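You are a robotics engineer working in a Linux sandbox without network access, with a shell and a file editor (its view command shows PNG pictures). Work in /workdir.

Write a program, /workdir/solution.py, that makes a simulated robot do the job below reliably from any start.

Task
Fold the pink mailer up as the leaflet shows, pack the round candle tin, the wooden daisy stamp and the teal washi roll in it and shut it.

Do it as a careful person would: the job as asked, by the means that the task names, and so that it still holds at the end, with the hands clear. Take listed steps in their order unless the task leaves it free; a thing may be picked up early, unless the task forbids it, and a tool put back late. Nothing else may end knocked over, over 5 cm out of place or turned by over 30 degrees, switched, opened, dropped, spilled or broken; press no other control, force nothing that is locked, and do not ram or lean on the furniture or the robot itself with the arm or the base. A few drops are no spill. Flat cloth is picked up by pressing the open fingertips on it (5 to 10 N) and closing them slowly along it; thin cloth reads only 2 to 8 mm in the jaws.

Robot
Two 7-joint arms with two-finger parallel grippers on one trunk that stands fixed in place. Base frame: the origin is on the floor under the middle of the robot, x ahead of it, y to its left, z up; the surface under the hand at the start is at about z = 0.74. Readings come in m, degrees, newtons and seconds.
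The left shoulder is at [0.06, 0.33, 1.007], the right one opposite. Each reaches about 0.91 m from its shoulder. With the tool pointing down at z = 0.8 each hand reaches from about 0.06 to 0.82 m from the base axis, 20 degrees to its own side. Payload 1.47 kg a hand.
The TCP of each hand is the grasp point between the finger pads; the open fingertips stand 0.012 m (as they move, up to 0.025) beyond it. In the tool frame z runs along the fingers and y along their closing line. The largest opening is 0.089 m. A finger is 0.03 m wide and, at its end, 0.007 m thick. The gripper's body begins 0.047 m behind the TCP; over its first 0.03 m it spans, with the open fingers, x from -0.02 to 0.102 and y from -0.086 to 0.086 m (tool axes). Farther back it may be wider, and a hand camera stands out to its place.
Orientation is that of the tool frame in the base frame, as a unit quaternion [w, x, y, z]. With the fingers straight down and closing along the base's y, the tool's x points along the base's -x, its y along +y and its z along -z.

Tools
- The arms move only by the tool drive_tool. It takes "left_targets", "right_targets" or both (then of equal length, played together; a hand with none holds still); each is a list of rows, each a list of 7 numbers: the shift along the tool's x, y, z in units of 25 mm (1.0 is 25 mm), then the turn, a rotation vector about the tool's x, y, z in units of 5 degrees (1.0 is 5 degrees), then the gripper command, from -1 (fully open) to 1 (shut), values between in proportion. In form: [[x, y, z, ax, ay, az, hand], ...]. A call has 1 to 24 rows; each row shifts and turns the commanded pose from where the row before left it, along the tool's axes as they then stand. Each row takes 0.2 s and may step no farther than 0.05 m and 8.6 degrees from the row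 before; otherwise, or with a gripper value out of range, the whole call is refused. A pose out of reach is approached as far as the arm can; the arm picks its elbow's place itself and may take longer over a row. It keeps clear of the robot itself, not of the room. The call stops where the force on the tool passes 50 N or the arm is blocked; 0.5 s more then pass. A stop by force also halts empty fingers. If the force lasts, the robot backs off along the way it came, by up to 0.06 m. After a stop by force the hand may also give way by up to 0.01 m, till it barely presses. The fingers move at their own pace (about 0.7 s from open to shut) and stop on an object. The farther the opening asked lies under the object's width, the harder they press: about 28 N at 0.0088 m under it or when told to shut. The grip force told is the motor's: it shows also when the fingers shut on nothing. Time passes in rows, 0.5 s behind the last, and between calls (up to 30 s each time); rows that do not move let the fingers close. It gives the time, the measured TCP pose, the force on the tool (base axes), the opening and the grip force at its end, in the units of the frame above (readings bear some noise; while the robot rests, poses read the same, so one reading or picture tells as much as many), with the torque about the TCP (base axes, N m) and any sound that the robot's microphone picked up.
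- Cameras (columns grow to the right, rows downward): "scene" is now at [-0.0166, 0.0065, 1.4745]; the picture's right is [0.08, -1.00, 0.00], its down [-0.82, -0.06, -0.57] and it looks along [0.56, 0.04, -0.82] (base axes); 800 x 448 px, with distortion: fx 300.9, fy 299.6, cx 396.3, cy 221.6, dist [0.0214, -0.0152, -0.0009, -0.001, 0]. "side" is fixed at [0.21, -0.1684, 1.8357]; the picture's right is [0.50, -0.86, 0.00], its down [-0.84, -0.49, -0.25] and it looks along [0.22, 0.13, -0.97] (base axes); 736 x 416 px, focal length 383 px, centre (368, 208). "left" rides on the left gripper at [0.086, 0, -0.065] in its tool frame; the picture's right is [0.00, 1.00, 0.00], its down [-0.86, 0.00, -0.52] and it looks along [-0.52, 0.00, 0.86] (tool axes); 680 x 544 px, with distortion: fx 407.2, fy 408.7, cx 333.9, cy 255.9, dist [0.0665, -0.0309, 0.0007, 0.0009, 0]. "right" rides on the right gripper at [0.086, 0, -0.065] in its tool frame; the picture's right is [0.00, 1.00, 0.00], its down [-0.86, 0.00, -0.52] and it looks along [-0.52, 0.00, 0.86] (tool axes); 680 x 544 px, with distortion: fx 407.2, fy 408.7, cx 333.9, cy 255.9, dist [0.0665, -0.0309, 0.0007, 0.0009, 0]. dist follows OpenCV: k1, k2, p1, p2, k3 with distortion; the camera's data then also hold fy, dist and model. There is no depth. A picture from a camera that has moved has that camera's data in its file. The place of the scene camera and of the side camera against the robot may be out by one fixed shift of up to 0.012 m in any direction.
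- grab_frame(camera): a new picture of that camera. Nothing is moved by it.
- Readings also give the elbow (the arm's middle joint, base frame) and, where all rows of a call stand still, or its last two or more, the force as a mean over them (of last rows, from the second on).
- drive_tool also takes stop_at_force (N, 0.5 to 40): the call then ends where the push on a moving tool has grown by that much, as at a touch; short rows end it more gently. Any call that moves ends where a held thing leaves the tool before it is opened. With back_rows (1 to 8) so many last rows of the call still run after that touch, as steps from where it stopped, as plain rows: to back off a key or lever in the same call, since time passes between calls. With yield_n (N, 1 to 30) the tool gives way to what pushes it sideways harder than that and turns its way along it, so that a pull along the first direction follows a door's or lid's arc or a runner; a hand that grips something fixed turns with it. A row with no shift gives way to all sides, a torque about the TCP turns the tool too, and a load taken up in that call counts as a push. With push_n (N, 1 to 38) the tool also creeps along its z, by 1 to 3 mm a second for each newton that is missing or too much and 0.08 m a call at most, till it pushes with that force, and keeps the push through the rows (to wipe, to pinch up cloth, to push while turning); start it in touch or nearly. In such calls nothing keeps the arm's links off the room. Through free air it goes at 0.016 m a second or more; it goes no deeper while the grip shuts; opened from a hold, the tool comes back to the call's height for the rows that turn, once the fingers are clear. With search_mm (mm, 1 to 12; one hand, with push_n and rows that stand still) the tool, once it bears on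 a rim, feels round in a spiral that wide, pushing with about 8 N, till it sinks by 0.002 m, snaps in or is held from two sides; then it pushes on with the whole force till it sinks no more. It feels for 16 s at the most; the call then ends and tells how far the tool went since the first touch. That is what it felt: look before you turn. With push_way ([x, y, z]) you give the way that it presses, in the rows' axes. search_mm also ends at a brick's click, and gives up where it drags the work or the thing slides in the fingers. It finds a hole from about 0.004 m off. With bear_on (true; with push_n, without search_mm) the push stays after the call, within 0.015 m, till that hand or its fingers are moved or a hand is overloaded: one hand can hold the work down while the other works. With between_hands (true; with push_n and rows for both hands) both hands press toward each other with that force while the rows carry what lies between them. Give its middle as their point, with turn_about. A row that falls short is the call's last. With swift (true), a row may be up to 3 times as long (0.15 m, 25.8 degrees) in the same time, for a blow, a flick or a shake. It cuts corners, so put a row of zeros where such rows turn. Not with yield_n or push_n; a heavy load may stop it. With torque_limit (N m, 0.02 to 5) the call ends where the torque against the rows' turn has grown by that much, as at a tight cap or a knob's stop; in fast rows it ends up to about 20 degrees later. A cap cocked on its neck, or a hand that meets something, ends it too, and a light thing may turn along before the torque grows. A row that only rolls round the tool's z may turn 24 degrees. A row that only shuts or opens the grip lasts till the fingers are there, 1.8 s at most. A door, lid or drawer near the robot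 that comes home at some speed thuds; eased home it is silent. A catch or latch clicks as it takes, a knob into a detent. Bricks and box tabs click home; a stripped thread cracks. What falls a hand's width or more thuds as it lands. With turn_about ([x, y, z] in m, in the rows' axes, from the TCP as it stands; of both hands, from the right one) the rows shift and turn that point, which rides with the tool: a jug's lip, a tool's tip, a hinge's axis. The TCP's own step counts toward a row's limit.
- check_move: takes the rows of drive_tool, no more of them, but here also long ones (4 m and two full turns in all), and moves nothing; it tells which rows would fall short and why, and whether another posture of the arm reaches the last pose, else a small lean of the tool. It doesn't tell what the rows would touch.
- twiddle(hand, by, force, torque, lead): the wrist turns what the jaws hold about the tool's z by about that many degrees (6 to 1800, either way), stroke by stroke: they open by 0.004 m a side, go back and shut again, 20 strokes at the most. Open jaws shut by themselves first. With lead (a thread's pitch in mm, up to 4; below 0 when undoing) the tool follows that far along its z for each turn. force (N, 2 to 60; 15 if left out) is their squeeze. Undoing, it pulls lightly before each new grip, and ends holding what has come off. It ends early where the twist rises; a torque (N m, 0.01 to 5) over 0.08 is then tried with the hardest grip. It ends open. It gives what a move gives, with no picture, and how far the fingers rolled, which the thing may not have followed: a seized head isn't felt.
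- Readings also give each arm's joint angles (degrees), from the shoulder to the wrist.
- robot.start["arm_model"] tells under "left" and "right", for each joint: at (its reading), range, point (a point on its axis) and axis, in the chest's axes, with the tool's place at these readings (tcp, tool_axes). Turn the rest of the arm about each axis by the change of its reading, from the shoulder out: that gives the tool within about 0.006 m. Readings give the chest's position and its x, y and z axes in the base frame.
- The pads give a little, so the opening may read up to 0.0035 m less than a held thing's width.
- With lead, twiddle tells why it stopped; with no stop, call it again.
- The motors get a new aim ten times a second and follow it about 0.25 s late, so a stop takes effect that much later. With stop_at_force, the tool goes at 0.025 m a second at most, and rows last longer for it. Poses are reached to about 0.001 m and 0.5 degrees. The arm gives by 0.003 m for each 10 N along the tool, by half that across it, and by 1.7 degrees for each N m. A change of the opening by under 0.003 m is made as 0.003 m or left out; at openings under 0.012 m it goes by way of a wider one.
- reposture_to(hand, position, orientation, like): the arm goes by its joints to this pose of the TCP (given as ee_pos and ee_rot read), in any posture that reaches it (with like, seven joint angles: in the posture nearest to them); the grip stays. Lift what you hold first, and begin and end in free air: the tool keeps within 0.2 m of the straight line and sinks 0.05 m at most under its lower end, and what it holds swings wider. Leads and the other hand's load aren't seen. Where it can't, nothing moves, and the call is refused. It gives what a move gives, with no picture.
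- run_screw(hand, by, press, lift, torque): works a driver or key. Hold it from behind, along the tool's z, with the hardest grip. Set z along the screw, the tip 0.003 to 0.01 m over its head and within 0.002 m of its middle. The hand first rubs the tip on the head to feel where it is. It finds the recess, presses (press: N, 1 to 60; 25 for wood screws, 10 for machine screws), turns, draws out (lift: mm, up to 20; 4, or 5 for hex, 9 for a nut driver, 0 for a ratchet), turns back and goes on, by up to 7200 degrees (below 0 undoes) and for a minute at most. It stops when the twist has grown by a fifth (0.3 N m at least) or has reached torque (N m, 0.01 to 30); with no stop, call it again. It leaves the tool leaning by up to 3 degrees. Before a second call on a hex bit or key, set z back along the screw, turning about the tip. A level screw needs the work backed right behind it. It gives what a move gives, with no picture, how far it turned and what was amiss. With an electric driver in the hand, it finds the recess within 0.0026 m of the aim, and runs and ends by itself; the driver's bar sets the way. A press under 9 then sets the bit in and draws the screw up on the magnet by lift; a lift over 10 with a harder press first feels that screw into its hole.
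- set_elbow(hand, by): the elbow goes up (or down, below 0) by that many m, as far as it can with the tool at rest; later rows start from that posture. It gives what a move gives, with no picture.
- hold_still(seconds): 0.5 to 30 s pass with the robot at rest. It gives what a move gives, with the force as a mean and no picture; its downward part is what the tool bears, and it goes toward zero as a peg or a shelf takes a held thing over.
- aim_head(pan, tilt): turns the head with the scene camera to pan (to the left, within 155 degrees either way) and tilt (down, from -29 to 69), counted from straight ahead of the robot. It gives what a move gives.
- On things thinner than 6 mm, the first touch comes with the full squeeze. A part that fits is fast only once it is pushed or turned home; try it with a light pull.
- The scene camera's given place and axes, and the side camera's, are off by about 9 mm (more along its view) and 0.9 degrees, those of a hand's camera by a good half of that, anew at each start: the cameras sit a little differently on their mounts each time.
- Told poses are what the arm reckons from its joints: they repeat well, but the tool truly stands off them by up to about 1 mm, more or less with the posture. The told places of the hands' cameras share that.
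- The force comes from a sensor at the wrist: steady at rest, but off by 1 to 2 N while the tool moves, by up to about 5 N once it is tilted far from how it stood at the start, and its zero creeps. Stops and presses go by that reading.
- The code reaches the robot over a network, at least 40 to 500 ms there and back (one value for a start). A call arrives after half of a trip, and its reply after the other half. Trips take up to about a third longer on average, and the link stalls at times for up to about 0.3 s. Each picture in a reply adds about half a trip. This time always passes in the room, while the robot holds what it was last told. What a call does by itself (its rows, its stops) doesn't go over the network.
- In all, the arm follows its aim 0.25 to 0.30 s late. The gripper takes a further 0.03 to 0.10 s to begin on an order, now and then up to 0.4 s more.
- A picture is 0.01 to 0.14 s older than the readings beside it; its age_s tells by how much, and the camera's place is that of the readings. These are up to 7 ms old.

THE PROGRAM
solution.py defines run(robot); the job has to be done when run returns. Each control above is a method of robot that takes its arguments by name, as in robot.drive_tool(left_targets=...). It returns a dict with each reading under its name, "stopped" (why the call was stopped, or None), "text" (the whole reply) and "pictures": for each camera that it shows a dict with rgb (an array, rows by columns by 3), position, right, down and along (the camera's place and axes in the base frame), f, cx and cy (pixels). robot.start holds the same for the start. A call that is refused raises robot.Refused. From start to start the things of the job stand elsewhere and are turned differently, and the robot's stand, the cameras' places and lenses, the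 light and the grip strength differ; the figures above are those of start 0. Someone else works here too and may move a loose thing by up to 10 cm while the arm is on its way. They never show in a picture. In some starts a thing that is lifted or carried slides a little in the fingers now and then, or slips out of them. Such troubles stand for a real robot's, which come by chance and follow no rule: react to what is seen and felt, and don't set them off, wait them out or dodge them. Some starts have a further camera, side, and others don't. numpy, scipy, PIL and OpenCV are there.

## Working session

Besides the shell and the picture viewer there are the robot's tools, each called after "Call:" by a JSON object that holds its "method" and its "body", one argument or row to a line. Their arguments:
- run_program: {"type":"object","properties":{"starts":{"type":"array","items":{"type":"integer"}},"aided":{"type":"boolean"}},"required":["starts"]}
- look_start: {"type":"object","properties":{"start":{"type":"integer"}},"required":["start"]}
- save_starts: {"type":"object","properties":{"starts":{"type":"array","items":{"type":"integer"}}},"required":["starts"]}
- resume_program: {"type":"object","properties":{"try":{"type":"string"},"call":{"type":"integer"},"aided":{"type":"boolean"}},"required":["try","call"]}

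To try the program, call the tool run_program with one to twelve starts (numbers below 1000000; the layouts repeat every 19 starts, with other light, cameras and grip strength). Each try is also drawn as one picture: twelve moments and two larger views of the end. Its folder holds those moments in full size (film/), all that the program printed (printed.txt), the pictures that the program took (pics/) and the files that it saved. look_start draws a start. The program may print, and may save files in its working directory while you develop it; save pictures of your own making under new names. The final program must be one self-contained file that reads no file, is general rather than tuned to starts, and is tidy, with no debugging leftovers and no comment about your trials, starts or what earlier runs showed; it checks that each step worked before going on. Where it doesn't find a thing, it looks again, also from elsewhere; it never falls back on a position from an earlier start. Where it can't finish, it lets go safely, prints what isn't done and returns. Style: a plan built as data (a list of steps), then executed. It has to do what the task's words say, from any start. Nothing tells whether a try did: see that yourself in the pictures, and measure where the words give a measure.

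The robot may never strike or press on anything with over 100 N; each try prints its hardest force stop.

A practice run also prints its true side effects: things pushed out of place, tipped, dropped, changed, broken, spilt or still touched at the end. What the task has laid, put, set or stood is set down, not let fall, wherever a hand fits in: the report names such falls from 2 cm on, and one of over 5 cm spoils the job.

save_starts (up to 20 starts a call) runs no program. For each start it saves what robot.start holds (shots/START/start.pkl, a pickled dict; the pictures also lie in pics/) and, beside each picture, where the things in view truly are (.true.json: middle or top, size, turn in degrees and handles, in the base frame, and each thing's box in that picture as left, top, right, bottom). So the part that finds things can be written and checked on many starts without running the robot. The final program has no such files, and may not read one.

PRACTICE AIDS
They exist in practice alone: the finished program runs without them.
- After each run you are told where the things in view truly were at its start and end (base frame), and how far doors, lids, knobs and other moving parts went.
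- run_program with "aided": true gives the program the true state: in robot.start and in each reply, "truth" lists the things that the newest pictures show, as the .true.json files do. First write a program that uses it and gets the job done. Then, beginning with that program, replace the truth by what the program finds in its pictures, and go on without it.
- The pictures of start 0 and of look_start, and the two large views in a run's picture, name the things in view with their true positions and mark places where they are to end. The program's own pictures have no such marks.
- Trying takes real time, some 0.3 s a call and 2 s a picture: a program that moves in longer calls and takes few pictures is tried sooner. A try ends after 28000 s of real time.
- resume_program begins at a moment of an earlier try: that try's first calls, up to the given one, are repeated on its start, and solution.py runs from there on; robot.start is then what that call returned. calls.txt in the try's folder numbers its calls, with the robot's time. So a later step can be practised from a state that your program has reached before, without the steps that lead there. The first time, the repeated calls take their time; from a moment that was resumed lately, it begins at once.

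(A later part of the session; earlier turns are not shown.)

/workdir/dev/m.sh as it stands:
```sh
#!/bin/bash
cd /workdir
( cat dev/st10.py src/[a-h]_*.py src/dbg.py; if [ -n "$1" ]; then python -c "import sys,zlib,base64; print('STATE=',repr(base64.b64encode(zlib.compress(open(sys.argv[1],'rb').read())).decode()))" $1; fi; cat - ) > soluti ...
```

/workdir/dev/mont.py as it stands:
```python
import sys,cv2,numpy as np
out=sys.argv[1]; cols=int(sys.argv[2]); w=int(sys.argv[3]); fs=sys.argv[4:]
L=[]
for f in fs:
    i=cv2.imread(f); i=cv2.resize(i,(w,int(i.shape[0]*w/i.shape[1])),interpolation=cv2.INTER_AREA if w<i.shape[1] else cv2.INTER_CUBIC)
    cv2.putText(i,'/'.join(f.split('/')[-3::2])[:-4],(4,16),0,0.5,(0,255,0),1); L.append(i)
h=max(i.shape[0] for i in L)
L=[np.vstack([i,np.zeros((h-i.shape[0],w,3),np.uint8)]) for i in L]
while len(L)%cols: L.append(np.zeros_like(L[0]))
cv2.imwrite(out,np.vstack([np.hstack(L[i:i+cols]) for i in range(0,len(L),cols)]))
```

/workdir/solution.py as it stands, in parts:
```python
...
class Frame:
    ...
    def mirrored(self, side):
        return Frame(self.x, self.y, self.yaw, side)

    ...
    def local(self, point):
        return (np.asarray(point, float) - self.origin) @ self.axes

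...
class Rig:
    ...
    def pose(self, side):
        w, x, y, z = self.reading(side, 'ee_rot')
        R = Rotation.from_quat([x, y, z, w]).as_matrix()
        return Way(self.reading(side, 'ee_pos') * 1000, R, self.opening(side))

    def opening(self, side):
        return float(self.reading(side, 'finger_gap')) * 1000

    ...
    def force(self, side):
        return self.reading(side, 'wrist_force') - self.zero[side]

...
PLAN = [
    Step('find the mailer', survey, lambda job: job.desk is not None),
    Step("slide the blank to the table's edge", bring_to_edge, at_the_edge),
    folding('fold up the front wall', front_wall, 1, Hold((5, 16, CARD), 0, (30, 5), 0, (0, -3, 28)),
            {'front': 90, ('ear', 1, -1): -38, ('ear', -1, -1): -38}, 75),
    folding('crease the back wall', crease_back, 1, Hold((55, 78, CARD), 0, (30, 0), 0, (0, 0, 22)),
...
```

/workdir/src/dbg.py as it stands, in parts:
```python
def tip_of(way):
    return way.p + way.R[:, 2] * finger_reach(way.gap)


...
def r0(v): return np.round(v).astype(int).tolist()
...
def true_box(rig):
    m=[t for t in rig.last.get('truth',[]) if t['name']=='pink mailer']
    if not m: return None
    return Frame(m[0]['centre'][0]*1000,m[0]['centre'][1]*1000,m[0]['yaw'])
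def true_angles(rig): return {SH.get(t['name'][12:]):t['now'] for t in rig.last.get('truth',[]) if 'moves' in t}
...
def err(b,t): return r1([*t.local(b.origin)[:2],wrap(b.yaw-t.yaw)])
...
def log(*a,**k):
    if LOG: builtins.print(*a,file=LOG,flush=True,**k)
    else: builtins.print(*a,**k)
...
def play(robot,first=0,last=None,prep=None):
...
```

Call:
{"method": "run_program", "body": {
  "starts": [38,41,24,25,26,27]
}}

```text
start 38: the program ran to its end; ended at 992 s after 525 calls; force stops 0; side effects: none; picture: runs/101_start38/film.png
truly, at the start (base frame, m): pink mailer middle [0.528, 0.032, 0.741], turned -117.0 degrees; round candle tin middle [0.417, -0.233, 0.751], turned -50.0 degrees; pink mailer inside top [0.531, 0.03, 0.743], turned -117.0 degrees; wooden daisy stamp middle [0.438, 0.4, 0.749], turned 62.0 degrees; washi roll middle [0.431, -0.35, 0.748], turned -132.0 degrees; pink mailer right inner wall middle [0.442, -0.139, 0.741], turned to 0.0 degrees (shut 90.0, open 0.0); pink mailer right wall top middle [0.456, -0.111, 0.741], turned to 0.0 degrees (shut 90.0, open 0.0); pink mailer right outer wall middle [0.47, -0.082, 0.741], turned to -0.0 degrees (shut 90.0, open 0.0); pink mailer front wall middle [0.451, 0.07, 0.741], turned to 0.0 degrees (shut 90.0, open 0.0); pink mailer left front ear middle [0.506, 0.177, 0.741], turned to -0.0 degrees (shut 90.0, open 0.0); pink mailer right back ear middle [0.549, -0.113, 0.741], turned to 0.0 degrees (shut 90.0, open 0.0); pink mailer right front ear middle [0.399, -0.037, 0.741], turned to -0.0 degrees (shut 90.0, open 0.0); pink mailer left outer wall middle [0.585, 0.146, 0.741], turned to -0.0 degrees (shut 90.0, open 0.0); washi roll middle [0.42, 0.31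, 0.748], turned 0.0 degrees; pink mailer left wall top middle [0.599, 0.175, 0.741], turned to 0.0 degrees (shut 90.0, open 0.0); pink mailer right lid wing middle [0.631, -0.141, 0.741], turned to 0.0 degrees (shut 90.0, open 0.0)
truly, at the end (base frame, m): pink mailer middle [0.502, -0.067, 0.741], turned -88.0 degrees; round candle tin middle [0.495, -0.019, 0.754], turned -93.0 degrees; pink mailer inside top [0.506, -0.067, 0.743], turned -88.0 degrees; wooden daisy stamp middle [0.497, -0.067, 0.752], turned -178.0 degrees; washi roll middle [0.5, -0.12, 0.751], turned -154.0 degrees; pink mailer left wall top middle [0.498, 0.028, 0.799], turned to 93.7 degrees (shut 90.0, open 0.0); pink mailer right wall top middle [0.505, -0.162, 0.799], turned to 92.9 degrees (shut 90.0, open 0.0); pink mailer left lid wing middle [0.499, 0.02, 0.776], turned to 89.5 degrees (shut 90.0, open 0.0); pink mailer left outer wall middle [0.498, 0.032, 0.771], turned to 89.5 degrees (shut 90.0, open 0.0); pink mailer right lid wing middle [0.505, -0.154, 0.776], turned to 89.5 degrees (shut 90.0, open 0.0); pink mailer right outer wall middle [0.505, -0.165, 0.771], turned to 89.5 degrees (shut 90.0, open 0.0); pink mailer left back ear middle [0.529, 0.029, 0.769], turned to 89.5 degrees (shut 90.0, open 0.0); pink mailer left inner wall middle [0.498, 0.025, 0.771], turned to 85.6 degrees (shut 90.0, open 0.0); pink mailer right inner wall middle [0.505, -0.158, 0.771], turned to 86.4 degrees (shut 90.0, open 0.0); pink mailer right back ear middle [0.536, -0.161, 0.769], turned to 89.5 degrees (shut 90.0, open 0.0); pink mailer right front ear middle [0.473, -0.163, 0.77], turned to 89.5 degrees (shut 90.0, open 0.0)
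truly, parts that move: pink mailer right inner wall turns from 90 (shut) to 0 (open) degrees: 0 at the start, 0 to 108.8 on the way, 86.4 at the end; pink mailer right wall top turns from 90 (shut) to 0 (open) degrees: 0 at the start, 0 to 97.4 on the way, 92.9 at the end; pink mailer right outer wall turns from 90 (shut) to 0 (open) degrees: -0 at the start, -0 to 90.4 on the way, 89.5 at the end; pink mailer front wall turns from 90 (shut) to 0 (open) degrees: 0 at the start, 0 to 160.5 on the way, 89.2 at the end; pink mailer left front ear turns from 90 (shut) to 0 (open) degrees: -0 at the start, -76.2 to 163.4 on the way, 89.5 at the end; pink mailer right back ear turns from 90 (shut) to 0 (open) degrees: 0 at the start, -66.5 to 158 on the way, 89.5 at the end; pink mailer right front ear turns from 90 (shut) to 0 (open) degrees: -0 at the start, -76.2 to 156.5 on the way, 89.5 at the end; pink mailer left outer wall turns from 90 (shut) to 0 (open) degrees: -0 at the start, -0 to 90.4 on the way, 89.5 at the end
fold in the right front ear: not so yet
The mailer is packed and shut.

start 41: the program ran to its end; ended at 917 s after 485 calls; force stops 0; side effects: none; picture: runs/101_start41/film.png
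truly, at the start (base frame, m): pink mailer middle [0.574, 0.062, 0.741], turned -80.0 degrees; round candle tin middle [0.734, -0.223, 0.751], turned 158.0 degrees; pink mailer inside top [0.578, 0.063, 0.743], turned -80.0 degrees; wooden daisy stamp middle [0.54, 0.435, 0.749], turned 167.0 degrees; washi roll middle [0.591, -0.33, 0.748], turned 46.0 degrees; pink mailer left front ear middle [0.471, 0.166, 0.741], turned to -0.0 degrees (shut 90.0, open 0.0); pink mailer left outer wall middle [0.553, 0.188, 0.741], turned to -0.0 degrees (shut 90.0, open 0.0); pink mailer front wall middle [0.49, 0.047, 0.741], turned to 0.0 degrees (shut 90.0, open 0.0); pink mailer left wall top middle [0.547, 0.219, 0.741], turned to 0.0 degrees (shut 90.0, open 0.0); pink mailer left inner wall middle [0.542, 0.251, 0.741], turned to 0.0 degrees (shut 90.0, open 0.0); pink mailer left back ear middle [0.637, 0.194, 0.741], turned to 0.0 degrees (shut 90.0, open 0.0); washi roll middle [0.52, 0.36, 0.748], turned 0.0 degrees; pink mailer right front ear middle [0.512, -0.07, 0.741], turned to -0.0 degrees (shut 90.0, open 0.0); pink mailer back wall middle [0.659, 0.077, 0.741], turned to -0.0 degrees (shut 90.0, open 0.0); pink mailer right outer wall middle [0.596, -0.064, 0.741], turned to -0.0 degrees (shut 90.0, open 0.0); pink mailer right wall top middle [0.601, -0.096, 0.741], turned to 0.0 degrees (shut 90.0, open 0.0)
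truly, at the end (base frame, m): pink mailer middle [0.488, -0.021, 0.741], turned -88.0 degrees; round candle tin middle [0.481, 0.028, 0.754], turned 116.0 degrees; pink mailer inside top [0.492, -0.021, 0.743], turned -88.0 degrees; wooden daisy stamp middle [0.484, -0.022, 0.752], turned -177.0 degrees; washi roll middle [0.486, -0.073, 0.751], turned 10.0 degrees; pink mailer right wall top middle [0.491, -0.116, 0.799], turned to 93.6 degrees (shut 90.0, open 0.0); pink mailer left wall top middle [0.484, 0.074, 0.799], turned to 93.9 degrees (shut 90.0, open 0.0); pink mailer right lid wing middle [0.491, -0.108, 0.776], turned to 89.7 degrees (shut 90.0, open 0.0); pink mailer right outer wall middle [0.491, -0.12, 0.771], turned to 89.5 degrees (shut 90.0, open 0.0); pink mailer left lid wing middle [0.485, 0.066, 0.776], turned to 88.9 degrees (shut 90.0, open 0.0); pink mailer left outer wall middle [0.484, 0.077, 0.771], turned to 89.5 degrees (shut 90.0, open 0.0); pink mailer right inner wall middle [0.491, -0.112, 0.771], turned to 85.7 degrees (shut 90.0, open 0.0); pink mailer right back ear middle [0.522, -0.115, 0.769], turned to 89.5 degrees (shut 90.0, open 0.0); pink mailer left back ear middle [0.515, 0.075, 0.769], turned to 89.5 degrees (shut 90.0, open 0.0); pink mailer left inner wall middle [0.484, 0.07, 0.771], turned to 85.4 degrees (shut 90.0, open 0.0); pink mailer right front ear middle [0.459, -0.117, 0.77], turned to 89.5 degrees (shut 90.0, open 0.0)
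truly, parts that move: pink mailer left front ear turns from 90 (shut) to 0 (open) degrees: -0 at the start, -76.9 to 158.3 on the way, 89.5 at the end; pink mailer left outer wall turns from 90 (shut) to 0 (open) degrees: -0 at the start, -0 to 90.4 on the way, 89.5 at the end; pink mailer front wall turns from 90 (shut) to 0 (open) degrees: 0 at the start, 0 to 160.8 on the way, 89.2 at the end; pink mailer left wall top turns from 90 (shut) to 0 (open) degrees: 0 at the start, 0 to 98.9 on the way, 93.9 at the end; pink mailer left inner wall turns from 90 (shut) to 0 (open) degrees: 0 at the start, 0 to 107 on the way, 85.4 at the end; pink mailer left back ear turns from 90 (shut) to 0 (open) degrees: 0 at the start, -67.2 to 162.2 on the way, 89.5 at the end; pink mailer right front ear turns from 90 (shut) to 0 (open) degrees: -0 at the start, -76.9 to 158.7 on the way, 89.5 at the end; pink mailer back wall turns from 90 (shut) to 0 (open) degrees: -0 at the start, -0 to 157.5 on the way, 91.2 at the end
The mailer is packed and shut.

start 24: the program ran to its end; ended at 1065 s after 569 calls; force stops 0; side effects: none; picture: runs/101_start24/film.png
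truly, at the start (base frame, m): pink mailer middle [0.602, 0.093, 0.741], turned -88.0 degrees; round candle tin middle [0.595, -0.205, 0.751], turned -45.0 degrees; pink mailer inside top [0.606, 0.093, 0.743], turned -88.0 degrees; wooden daisy stamp middle [0.576, 0.499, 0.749], turned 112.0 degrees; washi roll middle [0.731, -0.109, 0.748], turned 110.0 degrees; pink mailer right front ear middle [0.522, -0.029, 0.741], turned to -0.0 degrees (shut 90.0, open 0.0); pink mailer left front ear middle [0.513, 0.21, 0.741], turned to -0.0 degrees (shut 90.0, open 0.0); washi roll middle [0.52, 0.41, 0.748], turned 0.0 degrees; pink mailer right inner wall middle [0.609, -0.098, 0.741], turned to 0.0 degrees (shut 90.0, open 0.0); pink mailer right wall top middle [0.608, -0.066, 0.741], turned to 0.0 degrees (shut 90.0, open 0.0); pink mailer right outer wall middle [0.606, -0.034, 0.741], turned to -0.0 degrees (shut 90.0, open 0.0); pink mailer left inner wall middle [0.595, 0.285, 0.741], turned to 0.0 degrees (shut 90.0, open 0.0); pink mailer left wall top middle [0.596, 0.253, 0.741], turned to 0.0 degrees (shut 90.0, open 0.0); pink mailer left outer wall middle [0.597, 0.221, 0.741], turned to -0.0 degrees (shut 90.0, open 0.0); pink mailer front wall middle [0.517, 0.09, 0.741], turned to 0.0 degrees (shut 90.0, open 0.0); pink mailer right back ear middle [0.69, -0.023, 0.741], turned to 0.0 degrees (shut 90.0, open 0.0)
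truly, at the end (base frame, m): pink mailer middle [0.508, -0.05, 0.741], turned -89.0 degrees; round candle tin middle [0.506, -0.002, 0.754], turned -58.0 degrees; pink mailer inside top [0.512, -0.05, 0.743], turned -89.0 degrees; wooden daisy stamp middle [0.506, -0.052, 0.752], turned -179.0 degrees; washi roll middle [0.505, -0.105, 0.751], turned 80.0 degrees; pink mailer right wall top middle [0.509, -0.146, 0.8], turned to 88.6 degrees (shut 90.0, open 0.0); pink mailer left wall top middle [0.507, 0.045, 0.799], turned to 91.4 degrees (shut 90.0, open 0.0); pink mailer right lid wing middle [0.51, -0.137, 0.776], turned to 90.0 degrees (shut 90.0, open 0.0); pink mailer right outer wall middle [0.509, -0.149, 0.771], turned to 89.5 degrees (shut 90.0, open 0.0); pink mailer left lid wing middle [0.508, 0.037, 0.776], turned to 89.6 degrees (shut 90.0, open 0.0); pink mailer left outer wall middle [0.507, 0.048, 0.771], turned to 89.5 degrees (shut 90.0, open 0.0); pink mailer right inner wall middle [0.509, -0.142, 0.771], turned to 90.6 degrees (shut 90.0, open 0.0); pink mailer right back ear middle [0.54, -0.145, 0.769], turned to 89.5 degrees (shut 90.0, open 0.0); pink mailer left back ear middle [0.538, 0.045, 0.769], turned to 89.5 degrees (shut 90.0, open 0.0); pink mailer left inner wall middle [0.507, 0.041, 0.771], turned to 87.9 degrees (shut 90.0, open 0.0); pink mailer right front ear middle [0.478, -0.146, 0.769], turned to 89.5 degrees (shut 90.0, open 0.0)
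truly, parts that move: pink mailer right front ear turns from 90 (shut) to 0 (open) degrees: -0 at the start, -74.2 to 157.8 on the way, 89.5 at the end; pink mailer left front ear turns from 90 (shut) to 0 (open) degrees: -0 at the start, -74.2 to 158.8 on the way, 89.5 at the end; pink mailer right inner wall turns from 90 (shut) to 0 (open) degrees: 0 at the start, 0 to 109.4 on the way, 90.6 at the end; pink mailer right wall top turns from 90 (shut) to 0 (open) degrees: 0 at the start, 0 to 93.6 on the way, 88.6 at the end; pink mailer right outer wall turns from 90 (shut) to 0 (open) degrees: -0 at the start, -0 to 90.4 on the way, 89.5 at the end; pink mailer left inner wall turns from 90 (shut) to 0 (open) degrees: 0 at the start, 0 to 99.7 on the way, 87.9 at the end; pink mailer left wall top turns from 90 (shut) to 0 (open) degrees: 0 at the start, 0 to 99.4 on the way, 91.4 at the end; pink mailer left outer wall turns from 90 (shut) to 0 (open) degrees: -0 at the start, -0 to 90.4 on the way, 89.5 at the end
shut the lid: the card resists more than it should
shut the lid: not so yet
shut the lid: not so yet
The mailer is packed and shut.

start 25: the program ran to its end; ended at 947 s after 495 calls; force stops 0; side effects: none; picture: runs/101_start25/film.png
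truly, at the start (base frame, m): pink mailer middle [0.488, 0.072, 0.741], turned -112.0 degrees; round candle tin middle [0.539, -0.207, 0.751], turned 122.0 degrees; pink mailer inside top [0.491, 0.07, 0.743], turned -112.0 degrees; wooden daisy stamp middle [0.504, 0.387, 0.749], turned 174.0 degrees; washi roll middle [0.408, -0.21, 0.748], turned 49.0 degrees; pink mailer right inner wall middle [0.416, -0.106, 0.741], turned to 0.0 degrees (shut 90.0, open 0.0); pink mailer right wall top middle [0.428, -0.076, 0.741], turned to 0.0 degrees (shut 90.0, open 0.0); pink mailer left front ear middle [0.454, 0.214, 0.741], turned to -0.0 degrees (shut 90.0, open 0.0); pink mailer right outer wall middle [0.44, -0.046, 0.741], turned to -0.0 degrees (shut 90.0, open 0.0); pink mailer front wall middle [0.409, 0.104, 0.741], turned to 0.0 degrees (shut 90.0, open 0.0); pink mailer right back ear middle [0.521, -0.071, 0.741], turned to 0.0 degrees (shut 90.0, open 0.0); pink mailer left outer wall middle [0.535, 0.19, 0.741], turned to -0.0 degrees (shut 90.0, open 0.0); pink mailer left wall top middle [0.548, 0.22, 0.741], turned to 0.0 degrees (shut 90.0, open 0.0); pink mailer right front ear middle [0.365, -0.008, 0.741], turned to -0.0 degrees (shut 90.0, open 0.0); pink mailer left inner wall middle [0.559, 0.249, 0.741], turned to 0.0 degrees (shut 90.0, open 0.0); pink mailer right lid wing middle [0.605, -0.092, 0.741], turned to 0.0 degrees (shut 90.0, open 0.0)
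truly, at the end (base frame, m): pink mailer middle [0.488, -0.04, 0.741], turned -92.0 degrees; round candle tin middle [0.487, 0.011, 0.754], turned 104.0 degrees; pink mailer inside top [0.492, -0.04, 0.743], turned -92.0 degrees; wooden daisy stamp middle [0.485, -0.04, 0.752], turned 178.0 degrees; washi roll middle [0.482, -0.091, 0.751], turned 75.0 degrees; pink mailer left wall top middle [0.492, 0.055, 0.799], turned to 90.6 degrees (shut 90.0, open 0.0); pink mailer right wall top middle [0.485, -0.135, 0.799], turned to 93.1 degrees (shut 90.0, open 0.0); pink mailer left lid wing middle [0.492, 0.047, 0.776], turned to 89.7 degrees (shut 90.0, open 0.0); pink mailer left outer wall middle [0.492, 0.059, 0.771], turned to 89.5 degrees (shut 90.0, open 0.0); pink mailer right lid wing middle [0.486, -0.127, 0.776], turned to 89.7 degrees (shut 90.0, open 0.0); pink mailer right outer wall middle [0.485, -0.138, 0.771], turned to 89.5 degrees (shut 90.0, open 0.0); pink mailer right back ear middle [0.516, -0.136, 0.769], turned to 89.5 degrees (shut 90.0, open 0.0); pink mailer left inner wall middle [0.492, 0.052, 0.771], turned to 88.7 degrees (shut 90.0, open 0.0); pink mailer right inner wall middle [0.485, -0.131, 0.771], turned to 86.2 degrees (shut 90.0, open 0.0); pink mailer left back ear middle [0.523, 0.054, 0.769], turned to 89.5 degrees (shut 90.0, open 0.0); pink mailer left front ear middle [0.46, 0.056, 0.77], turned to 89.5 degrees (shut 90.0, open 0.0)
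truly, parts that move: pink mailer right inner wall turns from 90 (shut) to 0 (open) degrees: 0 at the start, 0 to 110 on the way, 86.2 at the end; pink mailer right wall top turns from 90 (shut) to 0 (open) degrees: 0 at the start, 0 to 99 on the way, 93.1 at the end; pink mailer left front ear turns from 90 (shut) to 0 (open) degrees: -0 at the start, -76.7 to 156.5 on the way, 89.5 at the end; pink mailer right outer wall turns from 90 (shut) to 0 (open) degrees: -0 at the start, -0 to 90.4 on the way, 89.5 at the end; pink mailer front wall turns from 90 (shut) to 0 (open) degrees: 0 at the start, 0 to 161 on the way, 89.2 at the end; pink mailer right back ear turns from 90 (shut) to 0 (open) degrees: 0 at the start, -67.4 to 156.5 on the way, 89.5 at the end; pink mailer left outer wall turns from 90 (shut) to 0 (open) degrees: -0 at the start, -0 to 90.4 on the way, 89.5 at the end; pink mailer left wall top turns from 90 (shut) to 0 (open) degrees: 0 at the start, 0 to 99.3 on the way, 90.6 at the end
The mailer is packed and shut.

start 26: the program ran to its end; ended at 966 s after 503 calls; force stops 0; side effects: none; picture: runs/101_start26/film.png
truly, at the start (base frame, m): pink mailer middle [0.521, 0.107, 0.741], turned -76.0 degrees; round candle tin middle [0.402, -0.104, 0.751], turned 179.0 degrees; pink mailer inside top [0.525, 0.108, 0.743], turned -76.0 degrees; wooden daisy stamp middle [0.516, 0.398, 0.749], turned -150.0 degrees; washi roll middle [0.453, -0.27, 0.748], turned 137.0 degrees; pink mailer left outer wall middle [0.489, 0.23, 0.741], turned to -0.0 degrees (shut 90.0, open 0.0); pink mailer left wall top middle [0.481, 0.262, 0.741], turned to 0.0 degrees (shut 90.0, open 0.0); pink mailer left inner wall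 middle [0.473, 0.292, 0.741], turned to 0.0 degrees (shut 90.0, open 0.0); pink mailer left front ear middle [0.41, 0.202, 0.741], turned to -0.0 degrees (shut 90.0, open 0.0); pink mailer left back ear middle [0.573, 0.244, 0.741], turned to 0.0 degrees (shut 90.0, open 0.0); washi roll middle [0.42, 0.36, 0.748], turned 0.0 degrees; pink mailer front wall middle [0.438, 0.085, 0.741], turned to 0.0 degrees (shut 90.0, open 0.0); pink mailer back wall middle [0.604, 0.128, 0.741], turned to -0.0 degrees (shut 90.0, open 0.0); pink mailer left lid wing middle [0.659, 0.254, 0.741], turned to 0.0 degrees (shut 90.0, open 0.0); pink mailer lid middle [0.685, 0.149, 0.741], turned to -0.0 degrees (shut 90.0, open 0.0); pink mailer right outer wall middle [0.553, -0.017, 0.741], turned to -0.0 degrees (shut 90.0, open 0.0)
truly, at the end (base frame, m): pink mailer middle [0.493, -0.019, 0.741], turned -91.0 degrees; round candle tin middle [0.49, 0.031, 0.754], turned 148.0 degrees; pink mailer inside top [0.497, -0.019, 0.743], turned -91.0 degrees; wooden daisy stamp middle [0.488, -0.018, 0.752], turned -1.0 degrees; washi roll middle [0.489, -0.07, 0.751], turned 107.0 degrees; pink mailer right wall top middle [0.492, -0.114, 0.799], turned to 94.2 degrees (shut 90.0, open 0.0); pink mailer left wall top middle [0.494, 0.076, 0.799], turned to 93.0 degrees (shut 90.0, open 0.0); pink mailer right lid wing middle [0.492, -0.106, 0.776], turned to 89.7 degrees (shut 90.0, open 0.0); pink mailer left lid wing middle [0.495, 0.068, 0.776], turned to 89.7 degrees (shut 90.0, open 0.0); pink mailer left outer wall middle [0.494, 0.08, 0.771], turned to 89.5 degrees (shut 90.0, open 0.0); pink mailer right outer wall middle [0.492, -0.117, 0.771], turned to 89.5 degrees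 (shut 90.0, open 0.0); pink mailer right back ear middle [0.523, -0.114, 0.769], turned to 89.5 degrees (shut 90.0, open 0.0); pink mailer left back ear middle [0.525, 0.076, 0.769], turned to 89.5 degrees (shut 90.0, open 0.0); pink mailer left inner wall middle [0.494, 0.072, 0.771], turned to 86.3 degrees (shut 90.0, open 0.0); pink mailer right inner wall middle [0.492, -0.11, 0.771], turned to 85.1 degrees (shut 90.0, open 0.0); pink mailer left front ear middle [0.462, 0.077, 0.77], turned to 89.5 degrees (shut 90.0, open 0.0)
truly, parts that move: pink mailer left outer wall turns from 90 (shut) to 0 (open) degrees: -0 at the start, -0 to 90.4 on the way, 89.5 at the end; pink mailer left wall top turns from 90 (shut) to 0 (open) degrees: 0 at the start, 0 to 99 on the way, 93 at the end; pink mailer left inner wall turns from 90 (shut) to 0 (open) degrees: 0 at the start, 0 to 108.3 on the way, 86.3 at the end; pink mailer left front ear turns from 90 (shut) to 0 (open) degrees: -0 at the start, -74.6 to 161.6 on the way, 89.5 at the end; pink mailer left back ear turns from 90 (shut) to 0 (open) degrees: 0 at the start, -68 to 163.1 on the way, 89.5 at the end; pink mailer front wall turns from 90 (shut) to 0 (open) degrees: 0 at the start, 0 to 160.1 on the way, 89.2 at the end; pink mailer back wall turns from 90 (shut) to 0 (open) degrees: -0 at the start, -0 to 157.7 on the way, 91.1 at the end; pink mailer left lid wing turns from 90 (shut) to 0 (open) degrees: 0 at the start, 0 to 172 on the way, 89.7 at the end
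The mailer is packed and shut.

start 27: the program ran to its end; ended at 940 s after 495 calls; force stops 0; side effects: none; picture: runs/101_start27/film.png
truly, at the start (base frame, m): pink mailer middle [0.456, 0.072, 0.741], turned -81.0 degrees; round candle tin middle [0.681, -0.19, 0.751], turned 37.0 degrees; pink mailer inside top [0.46, 0.073, 0.743], turned -81.0 degrees; wooden daisy stamp middle [0.564, 0.392, 0.749], turned -173.0 degrees; washi roll middle [0.378, -0.184, 0.748], turned 163.0 degrees; pink mailer right inner wall middle [0.487, -0.117, 0.741], turned to 0.0 degrees (shut 90.0, open 0.0); pink mailer left inner wall middle [0.425, 0.261, 0.741], turned to 0.0 degrees (shut 90.0, open 0.0); pink mailer right wall top middle [0.482, -0.085, 0.741], turned to 0.0 degrees (shut 90.0, open 0.0); pink mailer left wall top middle [0.43, 0.23, 0.741], turned to 0.0 degrees (shut 90.0, open 0.0); pink mailer left outer wall middle [0.435, 0.198, 0.741], turned to -0.0 degrees (shut 90.0, open 0.0); pink mailer right front ear middle [0.393, -0.06, 0.741], turned to -0.0 degrees (shut 90.0, open 0.0); pink mailer right outer wall middle [0.477, -0.054, 0.741], turned to -0.0 degrees (shut 90.0, open 0.0); pink mailer left back ear middle [0.52, 0.204, 0.741], turned to 0.0 degrees (shut 90.0, open 0.0); washi roll middle [0.42, 0.41, 0.748], turned 0.0 degrees; pink mailer left front ear middle [0.353, 0.177, 0.741], turned to -0.0 degrees (shut 90.0, open 0.0); pink mailer right back ear middle [0.559, -0.032, 0.741], turned to 0.0 degrees (shut 90.0, open 0.0)
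truly, at the end (base frame, m): pink mailer middle [0.491, 0.001, 0.741], turned -90.0 degrees; round candle tin middle [0.488, 0.051, 0.754], turned 21.0 degrees; pink mailer inside top [0.495, 0.001, 0.743], turned -90.0 degrees; wooden daisy stamp middle [0.488, 0.001, 0.752], turned 180.0 degrees; washi roll middle [0.488, -0.052, 0.751], turned 104.0 degrees; pink mailer right wall top middle [0.491, -0.094, 0.799], turned to 93.0 degrees (shut 90.0, open 0.0); pink mailer left wall top middle [0.491, 0.096, 0.799], turned to 93.6 degrees (shut 90.0, open 0.0); pink mailer right lid wing middle [0.491, -0.086, 0.776], turned to 89.8 degrees (shut 90.0, open 0.0); pink mailer right outer wall middle [0.491, -0.098, 0.771], turned to 89.5 degrees (shut 90.0, open 0.0); pink mailer left lid wing middle [0.492, 0.088, 0.776], turned to 89.9 degrees (shut 90.0, open 0.0); pink mailer left outer wall middle [0.491, 0.099, 0.771], turned to 89.5 degrees (shut 90.0, open 0.0); pink mailer right back ear middle [0.522, -0.094, 0.769], turned to 89.5 degrees (shut 90.0, open 0.0); pink mailer left back ear middle [0.522, 0.096, 0.769], turned to 89.5 degrees (shut 90.0, open 0.0); pink mailer right inner wall middle [0.491, -0.09, 0.771], turned to 86.3 degrees (shut 90.0, open 0.0); pink mailer left inner wall middle [0.491, 0.092, 0.771], turned to 85.7 degrees (shut 90.0, open 0.0); pink mailer right front ear middle [0.459, -0.094, 0.77], turned to 89.5 degrees (shut 90.0, open 0.0)
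truly, parts that move: pink mailer right inner wall turns from 90 (shut) to 0 (open) degrees: 0 at the start, 0 to 109.4 on the way, 86.3 at the end; pink mailer left inner wall turns from 90 (shut) to 0 (open) degrees: 0 at the start, 0 to 108.5 on the way, 85.7 at the end; pink mailer right wall top turns from 90 (shut) to 0 (open) degrees: 0 at the start, 0 to 98.1 on the way, 93 at the end; pink mailer left wall top turns from 90 (shut) to 0 (open) degrees: 0 at the start, 0 to 99 on the way, 93.6 at the end; pink mailer left outer wall turns from 90 (shut) to 0 (open) degrees: -0 at the start, -0 to 90.4 on the way, 89.5 at the end; pink mailer right front ear turns from 90 (shut) to 0 (open) degrees: -0 at the start, -76.6 to 158.6 on the way, 89.5 at the end; pink mailer right outer wall turns from 90 (shut) to 0 (open) degrees: -0 at the start, -0 to 90.4 on the way, 89.5 at the end; pink mailer left back ear turns from 90 (shut) to 0 (open) degrees: 0 at the start, -67 to 166.2 on the way, 89.5 at the end
The mailer is packed and shut.
```

View /workdir/runs/101_start24/film.png

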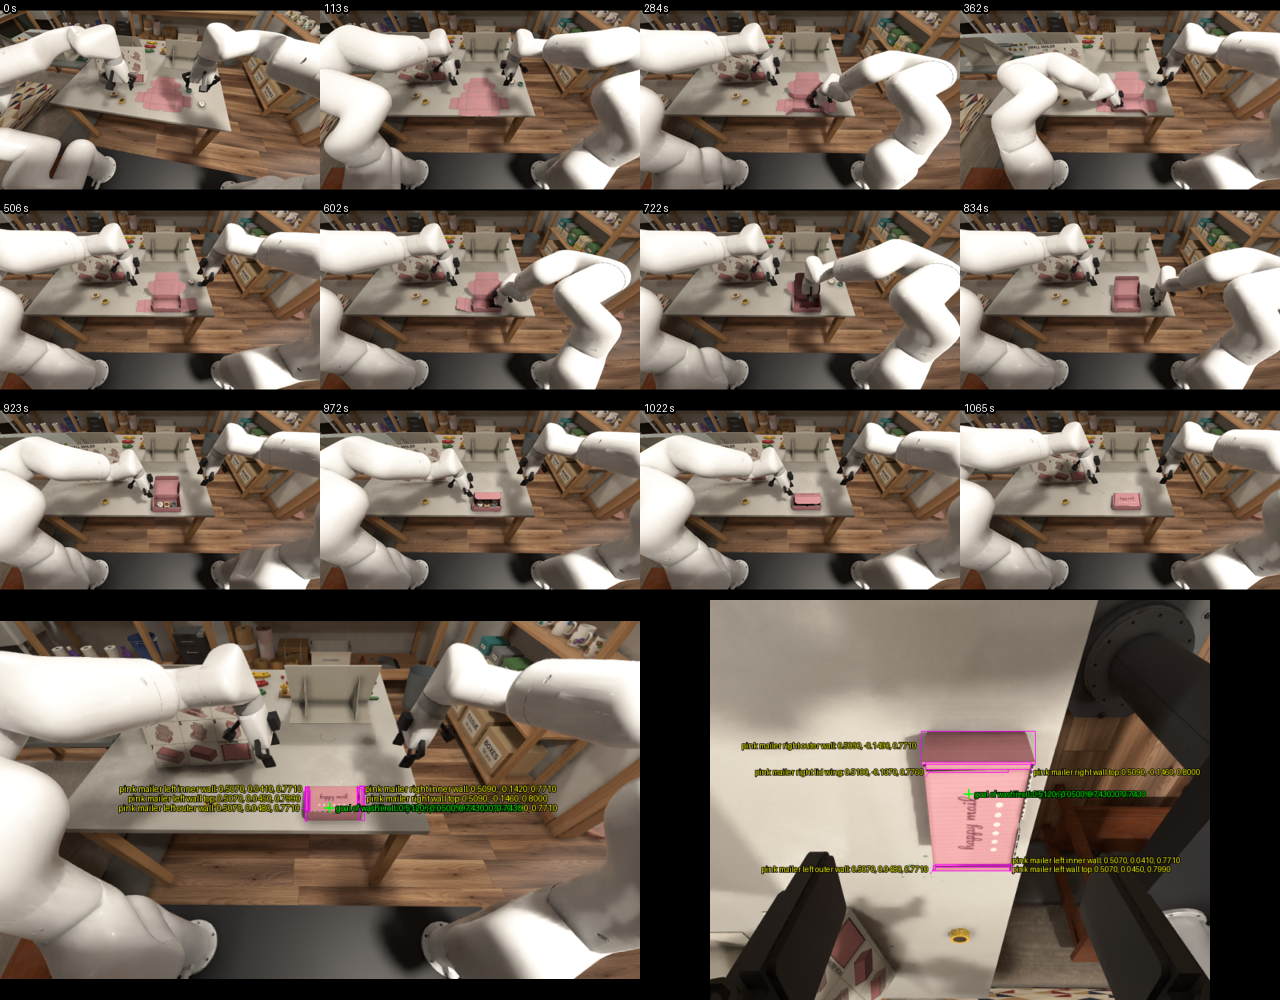

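```bash
cd /workdir; ls runs/101_start24 runs/101_start24/film; ls runs/101_start24/pics | grep png | tail -42 | tr '\n' ' '; tail -95 runs/101_start24/calls.txt | cut -c1-150
```

```text
runs/101_start24:
calls.txt
film
film.png
pics
printed.txt
solution.py

runs/101_start24/film:
00_0s.png
01_113s.png
02_284s.png
03_362s.png
04_506s.png
05_602s.png
06_722s.png
07_834s.png
08_923s.png
09_972s.png
10_1022s.png
11_1065s.png
457_left.png 458_right.png 459_scene.png 461_right.png 466_left.png 467_scene.png 476_left.png 477_right.png 478_scene.png 480_left.png 485_right.png 486_scene.png 495_left.png 496_right.png 497_scene.png 499_right.png 504_left.png 505_scene.png 514_left.png 515_right.png 516_scene.png 518_right.png 519_scene.png 524_right.png 525_scene.png 543_left.png 544_right.png 545_scene.png 547_right.png 548_scene.png 553_right.png 554_scene.png 572_left.png 573_right.png 574_scene.png 576_right.png 577_scene.png 582_right.png 583_scene.png 599_left.png 600_right.png 601_scene.png 475 907.4 s drive_tool
476 910.7 s drive_tool
477 911.8 s drive_tool
478 913.3 s drive_tool
479 914.4 s drive_tool
480 916.1 s drive_tool
481 918.8 s drive_tool
482 919.0 s grab_frame
483 919.3 s grab_frame
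484 919.6 s grab_frame
485 922.3 s drive_tool
486 922.5 s grab_frame
487 922.8 s grab_frame
488 924.6 s drive_tool
489 925.9 s drive_tool
490 928.4 s drive_tool
491 929.5 s drive_tool
492 929.7 s grab_frame
493 930.0 s grab_frame
494 933.2 s drive_tool
495 938.3 s drive_tool
496 941.0 s drive_tool
497 942.0 s drive_tool
498 944.5 s drive_tool
499 946.4 s drive_tool
500 947.3 s drive_tool
501 949.5 s drive_tool
502 951.0 s drive_tool
503 953.9 s drive_tool
504 955.3 s drive_tool
505 956.4 s drive_tool
506 959.3 s drive_tool
507 960.5 s drive_tool
508 963.4 s reposture_to
509 964.5 s drive_tool
510 967.0 s drive_tool
511 967.3 s grab_frame
512 967.6 s grab_frame
513 967.9 s grab_frame
514 971.3 s drive_tool
515 971.5 s grab_frame
516 971.8 s grab_frame
517 973.6 s drive_tool
518 974.9 s drive_tool
519 977.4 s drive_tool
520 979.1 s drive_tool
521 979.3 s grab_frame
522 979.6 s grab_frame
523 982.8 s drive_tool
524 987.8 s drive_tool
525 990.6 s drive_tool
526 991.5 s drive_tool
527 993.6 s drive_tool
528 994.9 s drive_tool
529 997.2 s drive_tool
530 998.7 s drive_tool
531 1000.6 s drive_tool
532 1001.8 s drive_tool
533 1004.3 s drive_tool
534 1006.2 s drive_tool
535 1009.7 s drive_tool
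536 1012.8 s drive_tool
537 1014.3 s drive_tool
538 1015.2 s drive_tool
539 1017.7 s drive_tool
540 1017.9 s grab_frame
541 1018.2 s grab_frame
542 1018.5 s grab_frame
543 1021.5 s drive_tool
544 1021.7 s grab_frame
545 1022.0 s grab_frame
546 1023.7 s drive_tool
547 1025.0 s drive_tool
548 1027.5 s drive_tool
549 1029.1 s drive_tool
550 1029.3 s grab_frame
551 1029.6 s grab_frame
552 1032.6 s drive_tool
553 1037.5 s drive_tool
554 1040.3 s drive_tool
555 1041.2 s drive_tool
556 1043.7 s drive_tool
557 1045.4 s drive_tool
558 1047.2 s drive_tool
559 1048.3 s drive_tool
560 1050.9 s drive_tool
561 1052.8 s drive_tool
562 1055.5 s drive_tool
563 1058.6 s drive_tool
564 1060.0 s drive_tool
565 1061.2 s drive_tool
566 1063.7 s drive_tool
567 1063.9 s grab_frame
568 1064.2 s grab_frame
569 1064.5 s grab_frame
```

```bash
cd /workdir && rm -f v/a.png v/b.png; P=runs/101_start24/pics; python3 dev/mont.py v/a.png 3 460 $P/{514_left,515_right,525_scene,543_left,544_right,545_scene,572_left,573_right,574_scene,599_left,600_right,601_scene}.png; F=""; for s in 38 41 25 26 27; do F="$F $(ls runs/101_start$s/pics/*_right.png | tail -1)"; done; python3 dev/mont.py v/b.png 3 460 $F
```

```text
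(no output)
```

View /workdir/v/a.png

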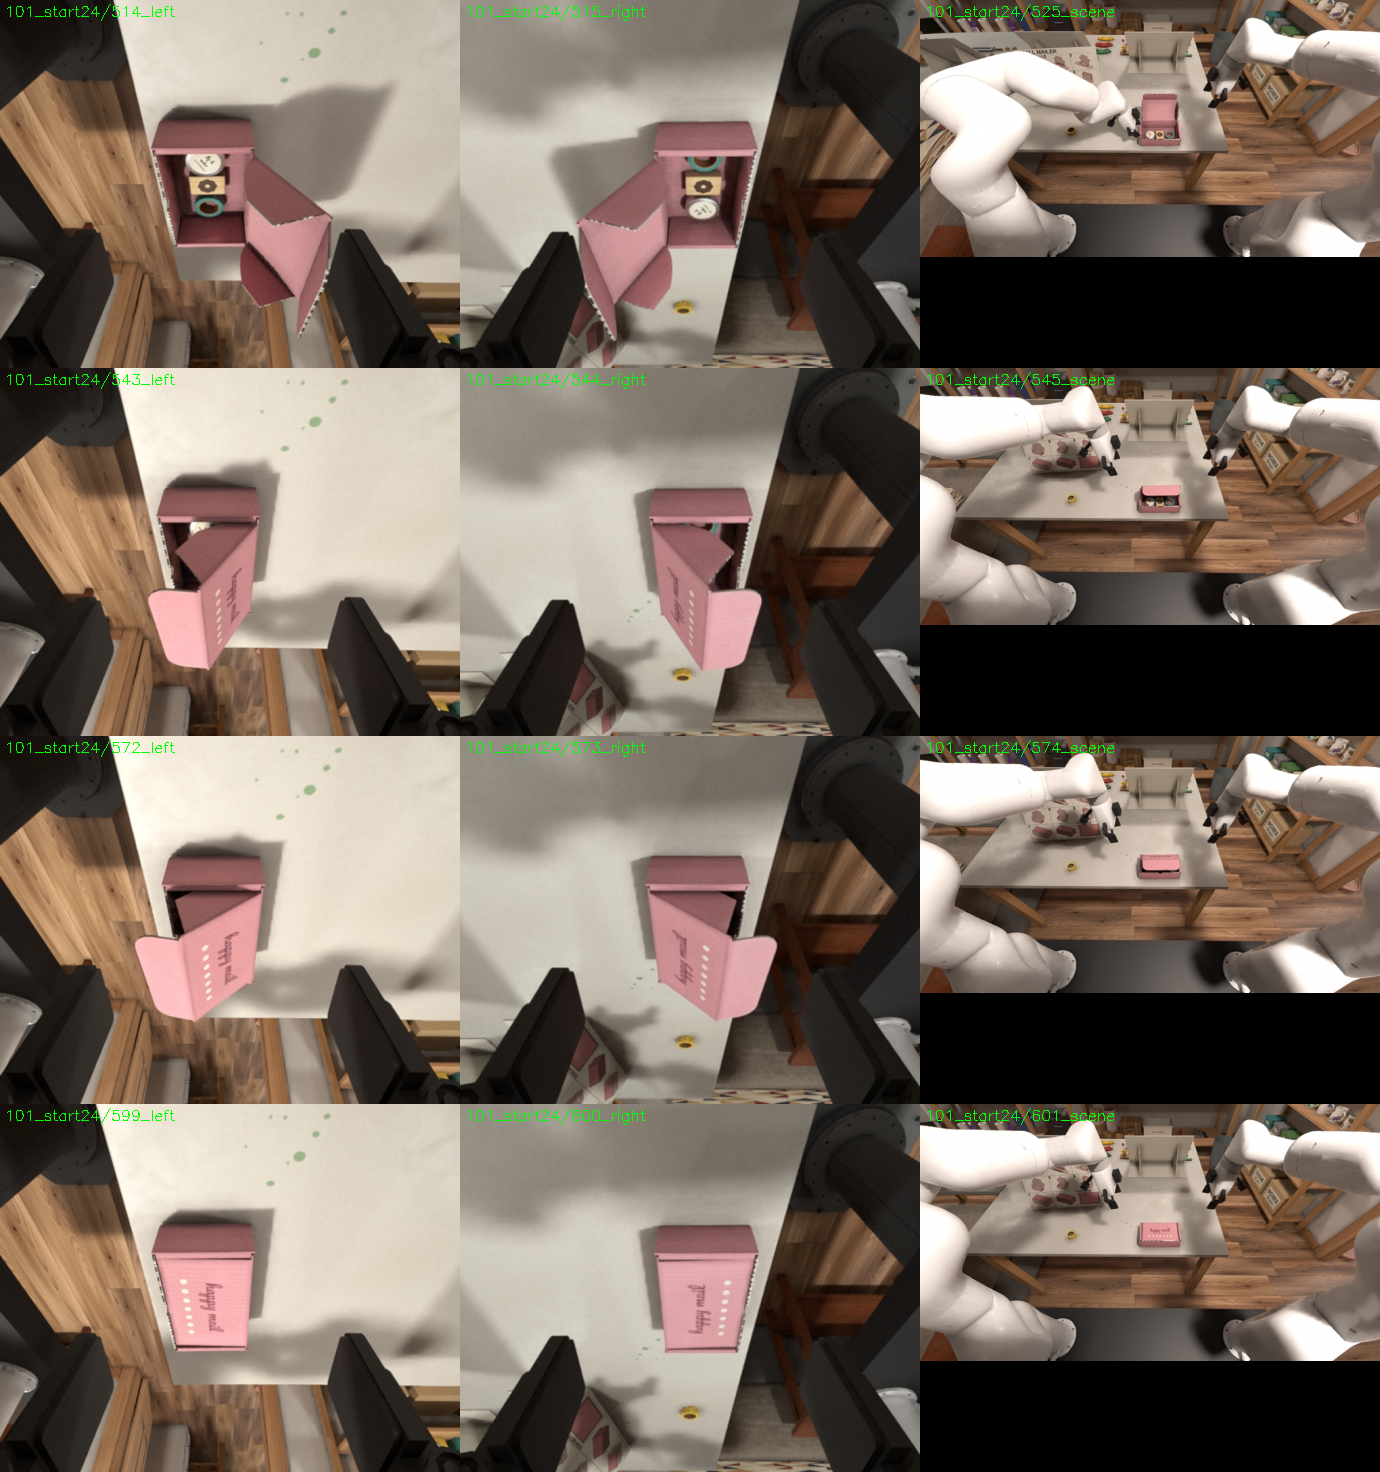

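View /workdir/v/b.png

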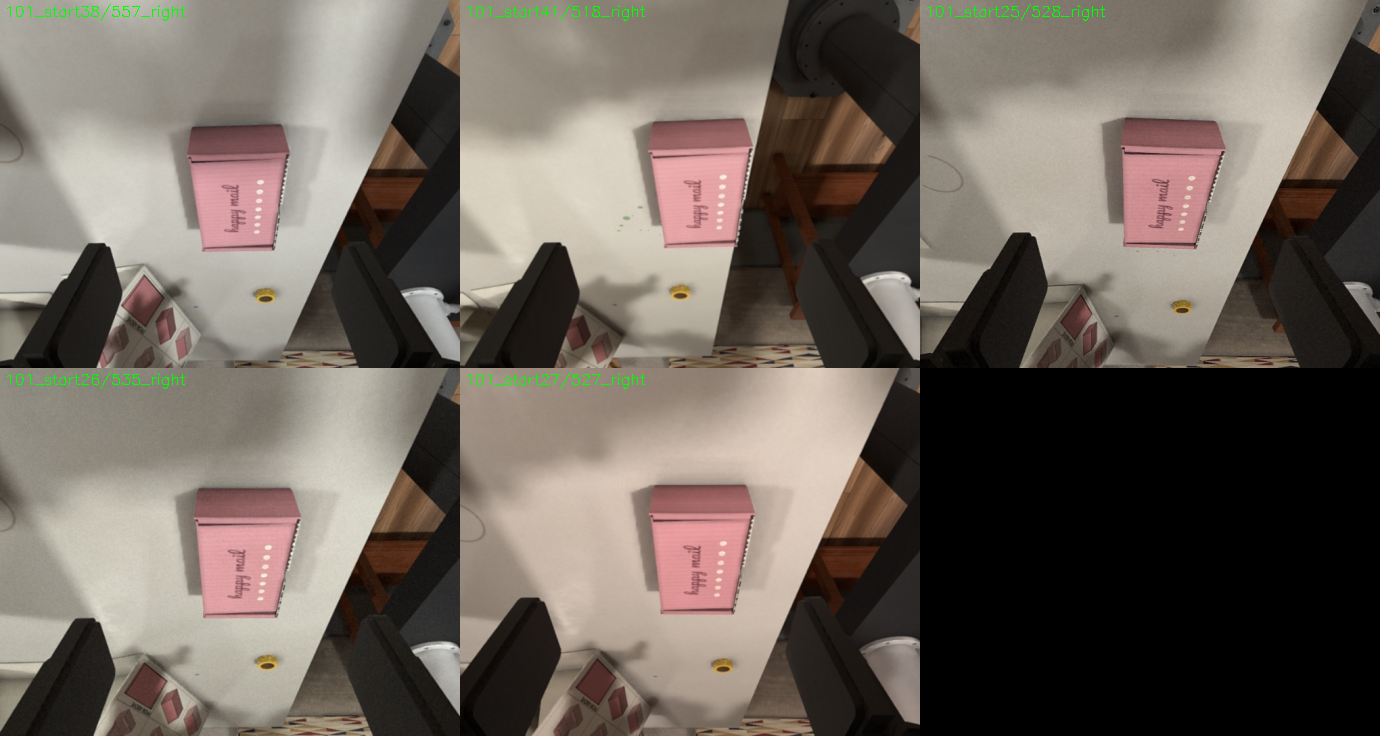

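```bash
cd /workdir && cp solution.py old/solution_v2.py && dev/m.sh <<'E'
_shut=shut
def shut2(job,side):
    mv=job.rig.move
    rig=job.rig
    def m(h,*path,**k):
        mv(h,*path,**k)
        if h==side:
            T=true_angles(rig); B=job.box.mirrored(side)
            log(f'    #{rig.robot.n}',' '.join(f'{q}={T.get(q,np.nan):.0f}' for q in 'lid tuck wL wR F B'.split()),r0(B.local(tip_of(rig.pose(side)))),r0(rig.force(side)@B.axes),round(rig.opening(side)),r0(rig.force(-side)@B.axes),err(job.box,true_box(rig)) if true_box(rig) else '')
    rig.move=m
    try: _shut(job,side)
    finally: rig.move=mv
PLAN[-1]=PLAN[-1]._replace(subject=(PLAN[-1].subject[0]._replace(act=shut2),))
def run(robot): play(robot)
E
```

```text
(no output)
```

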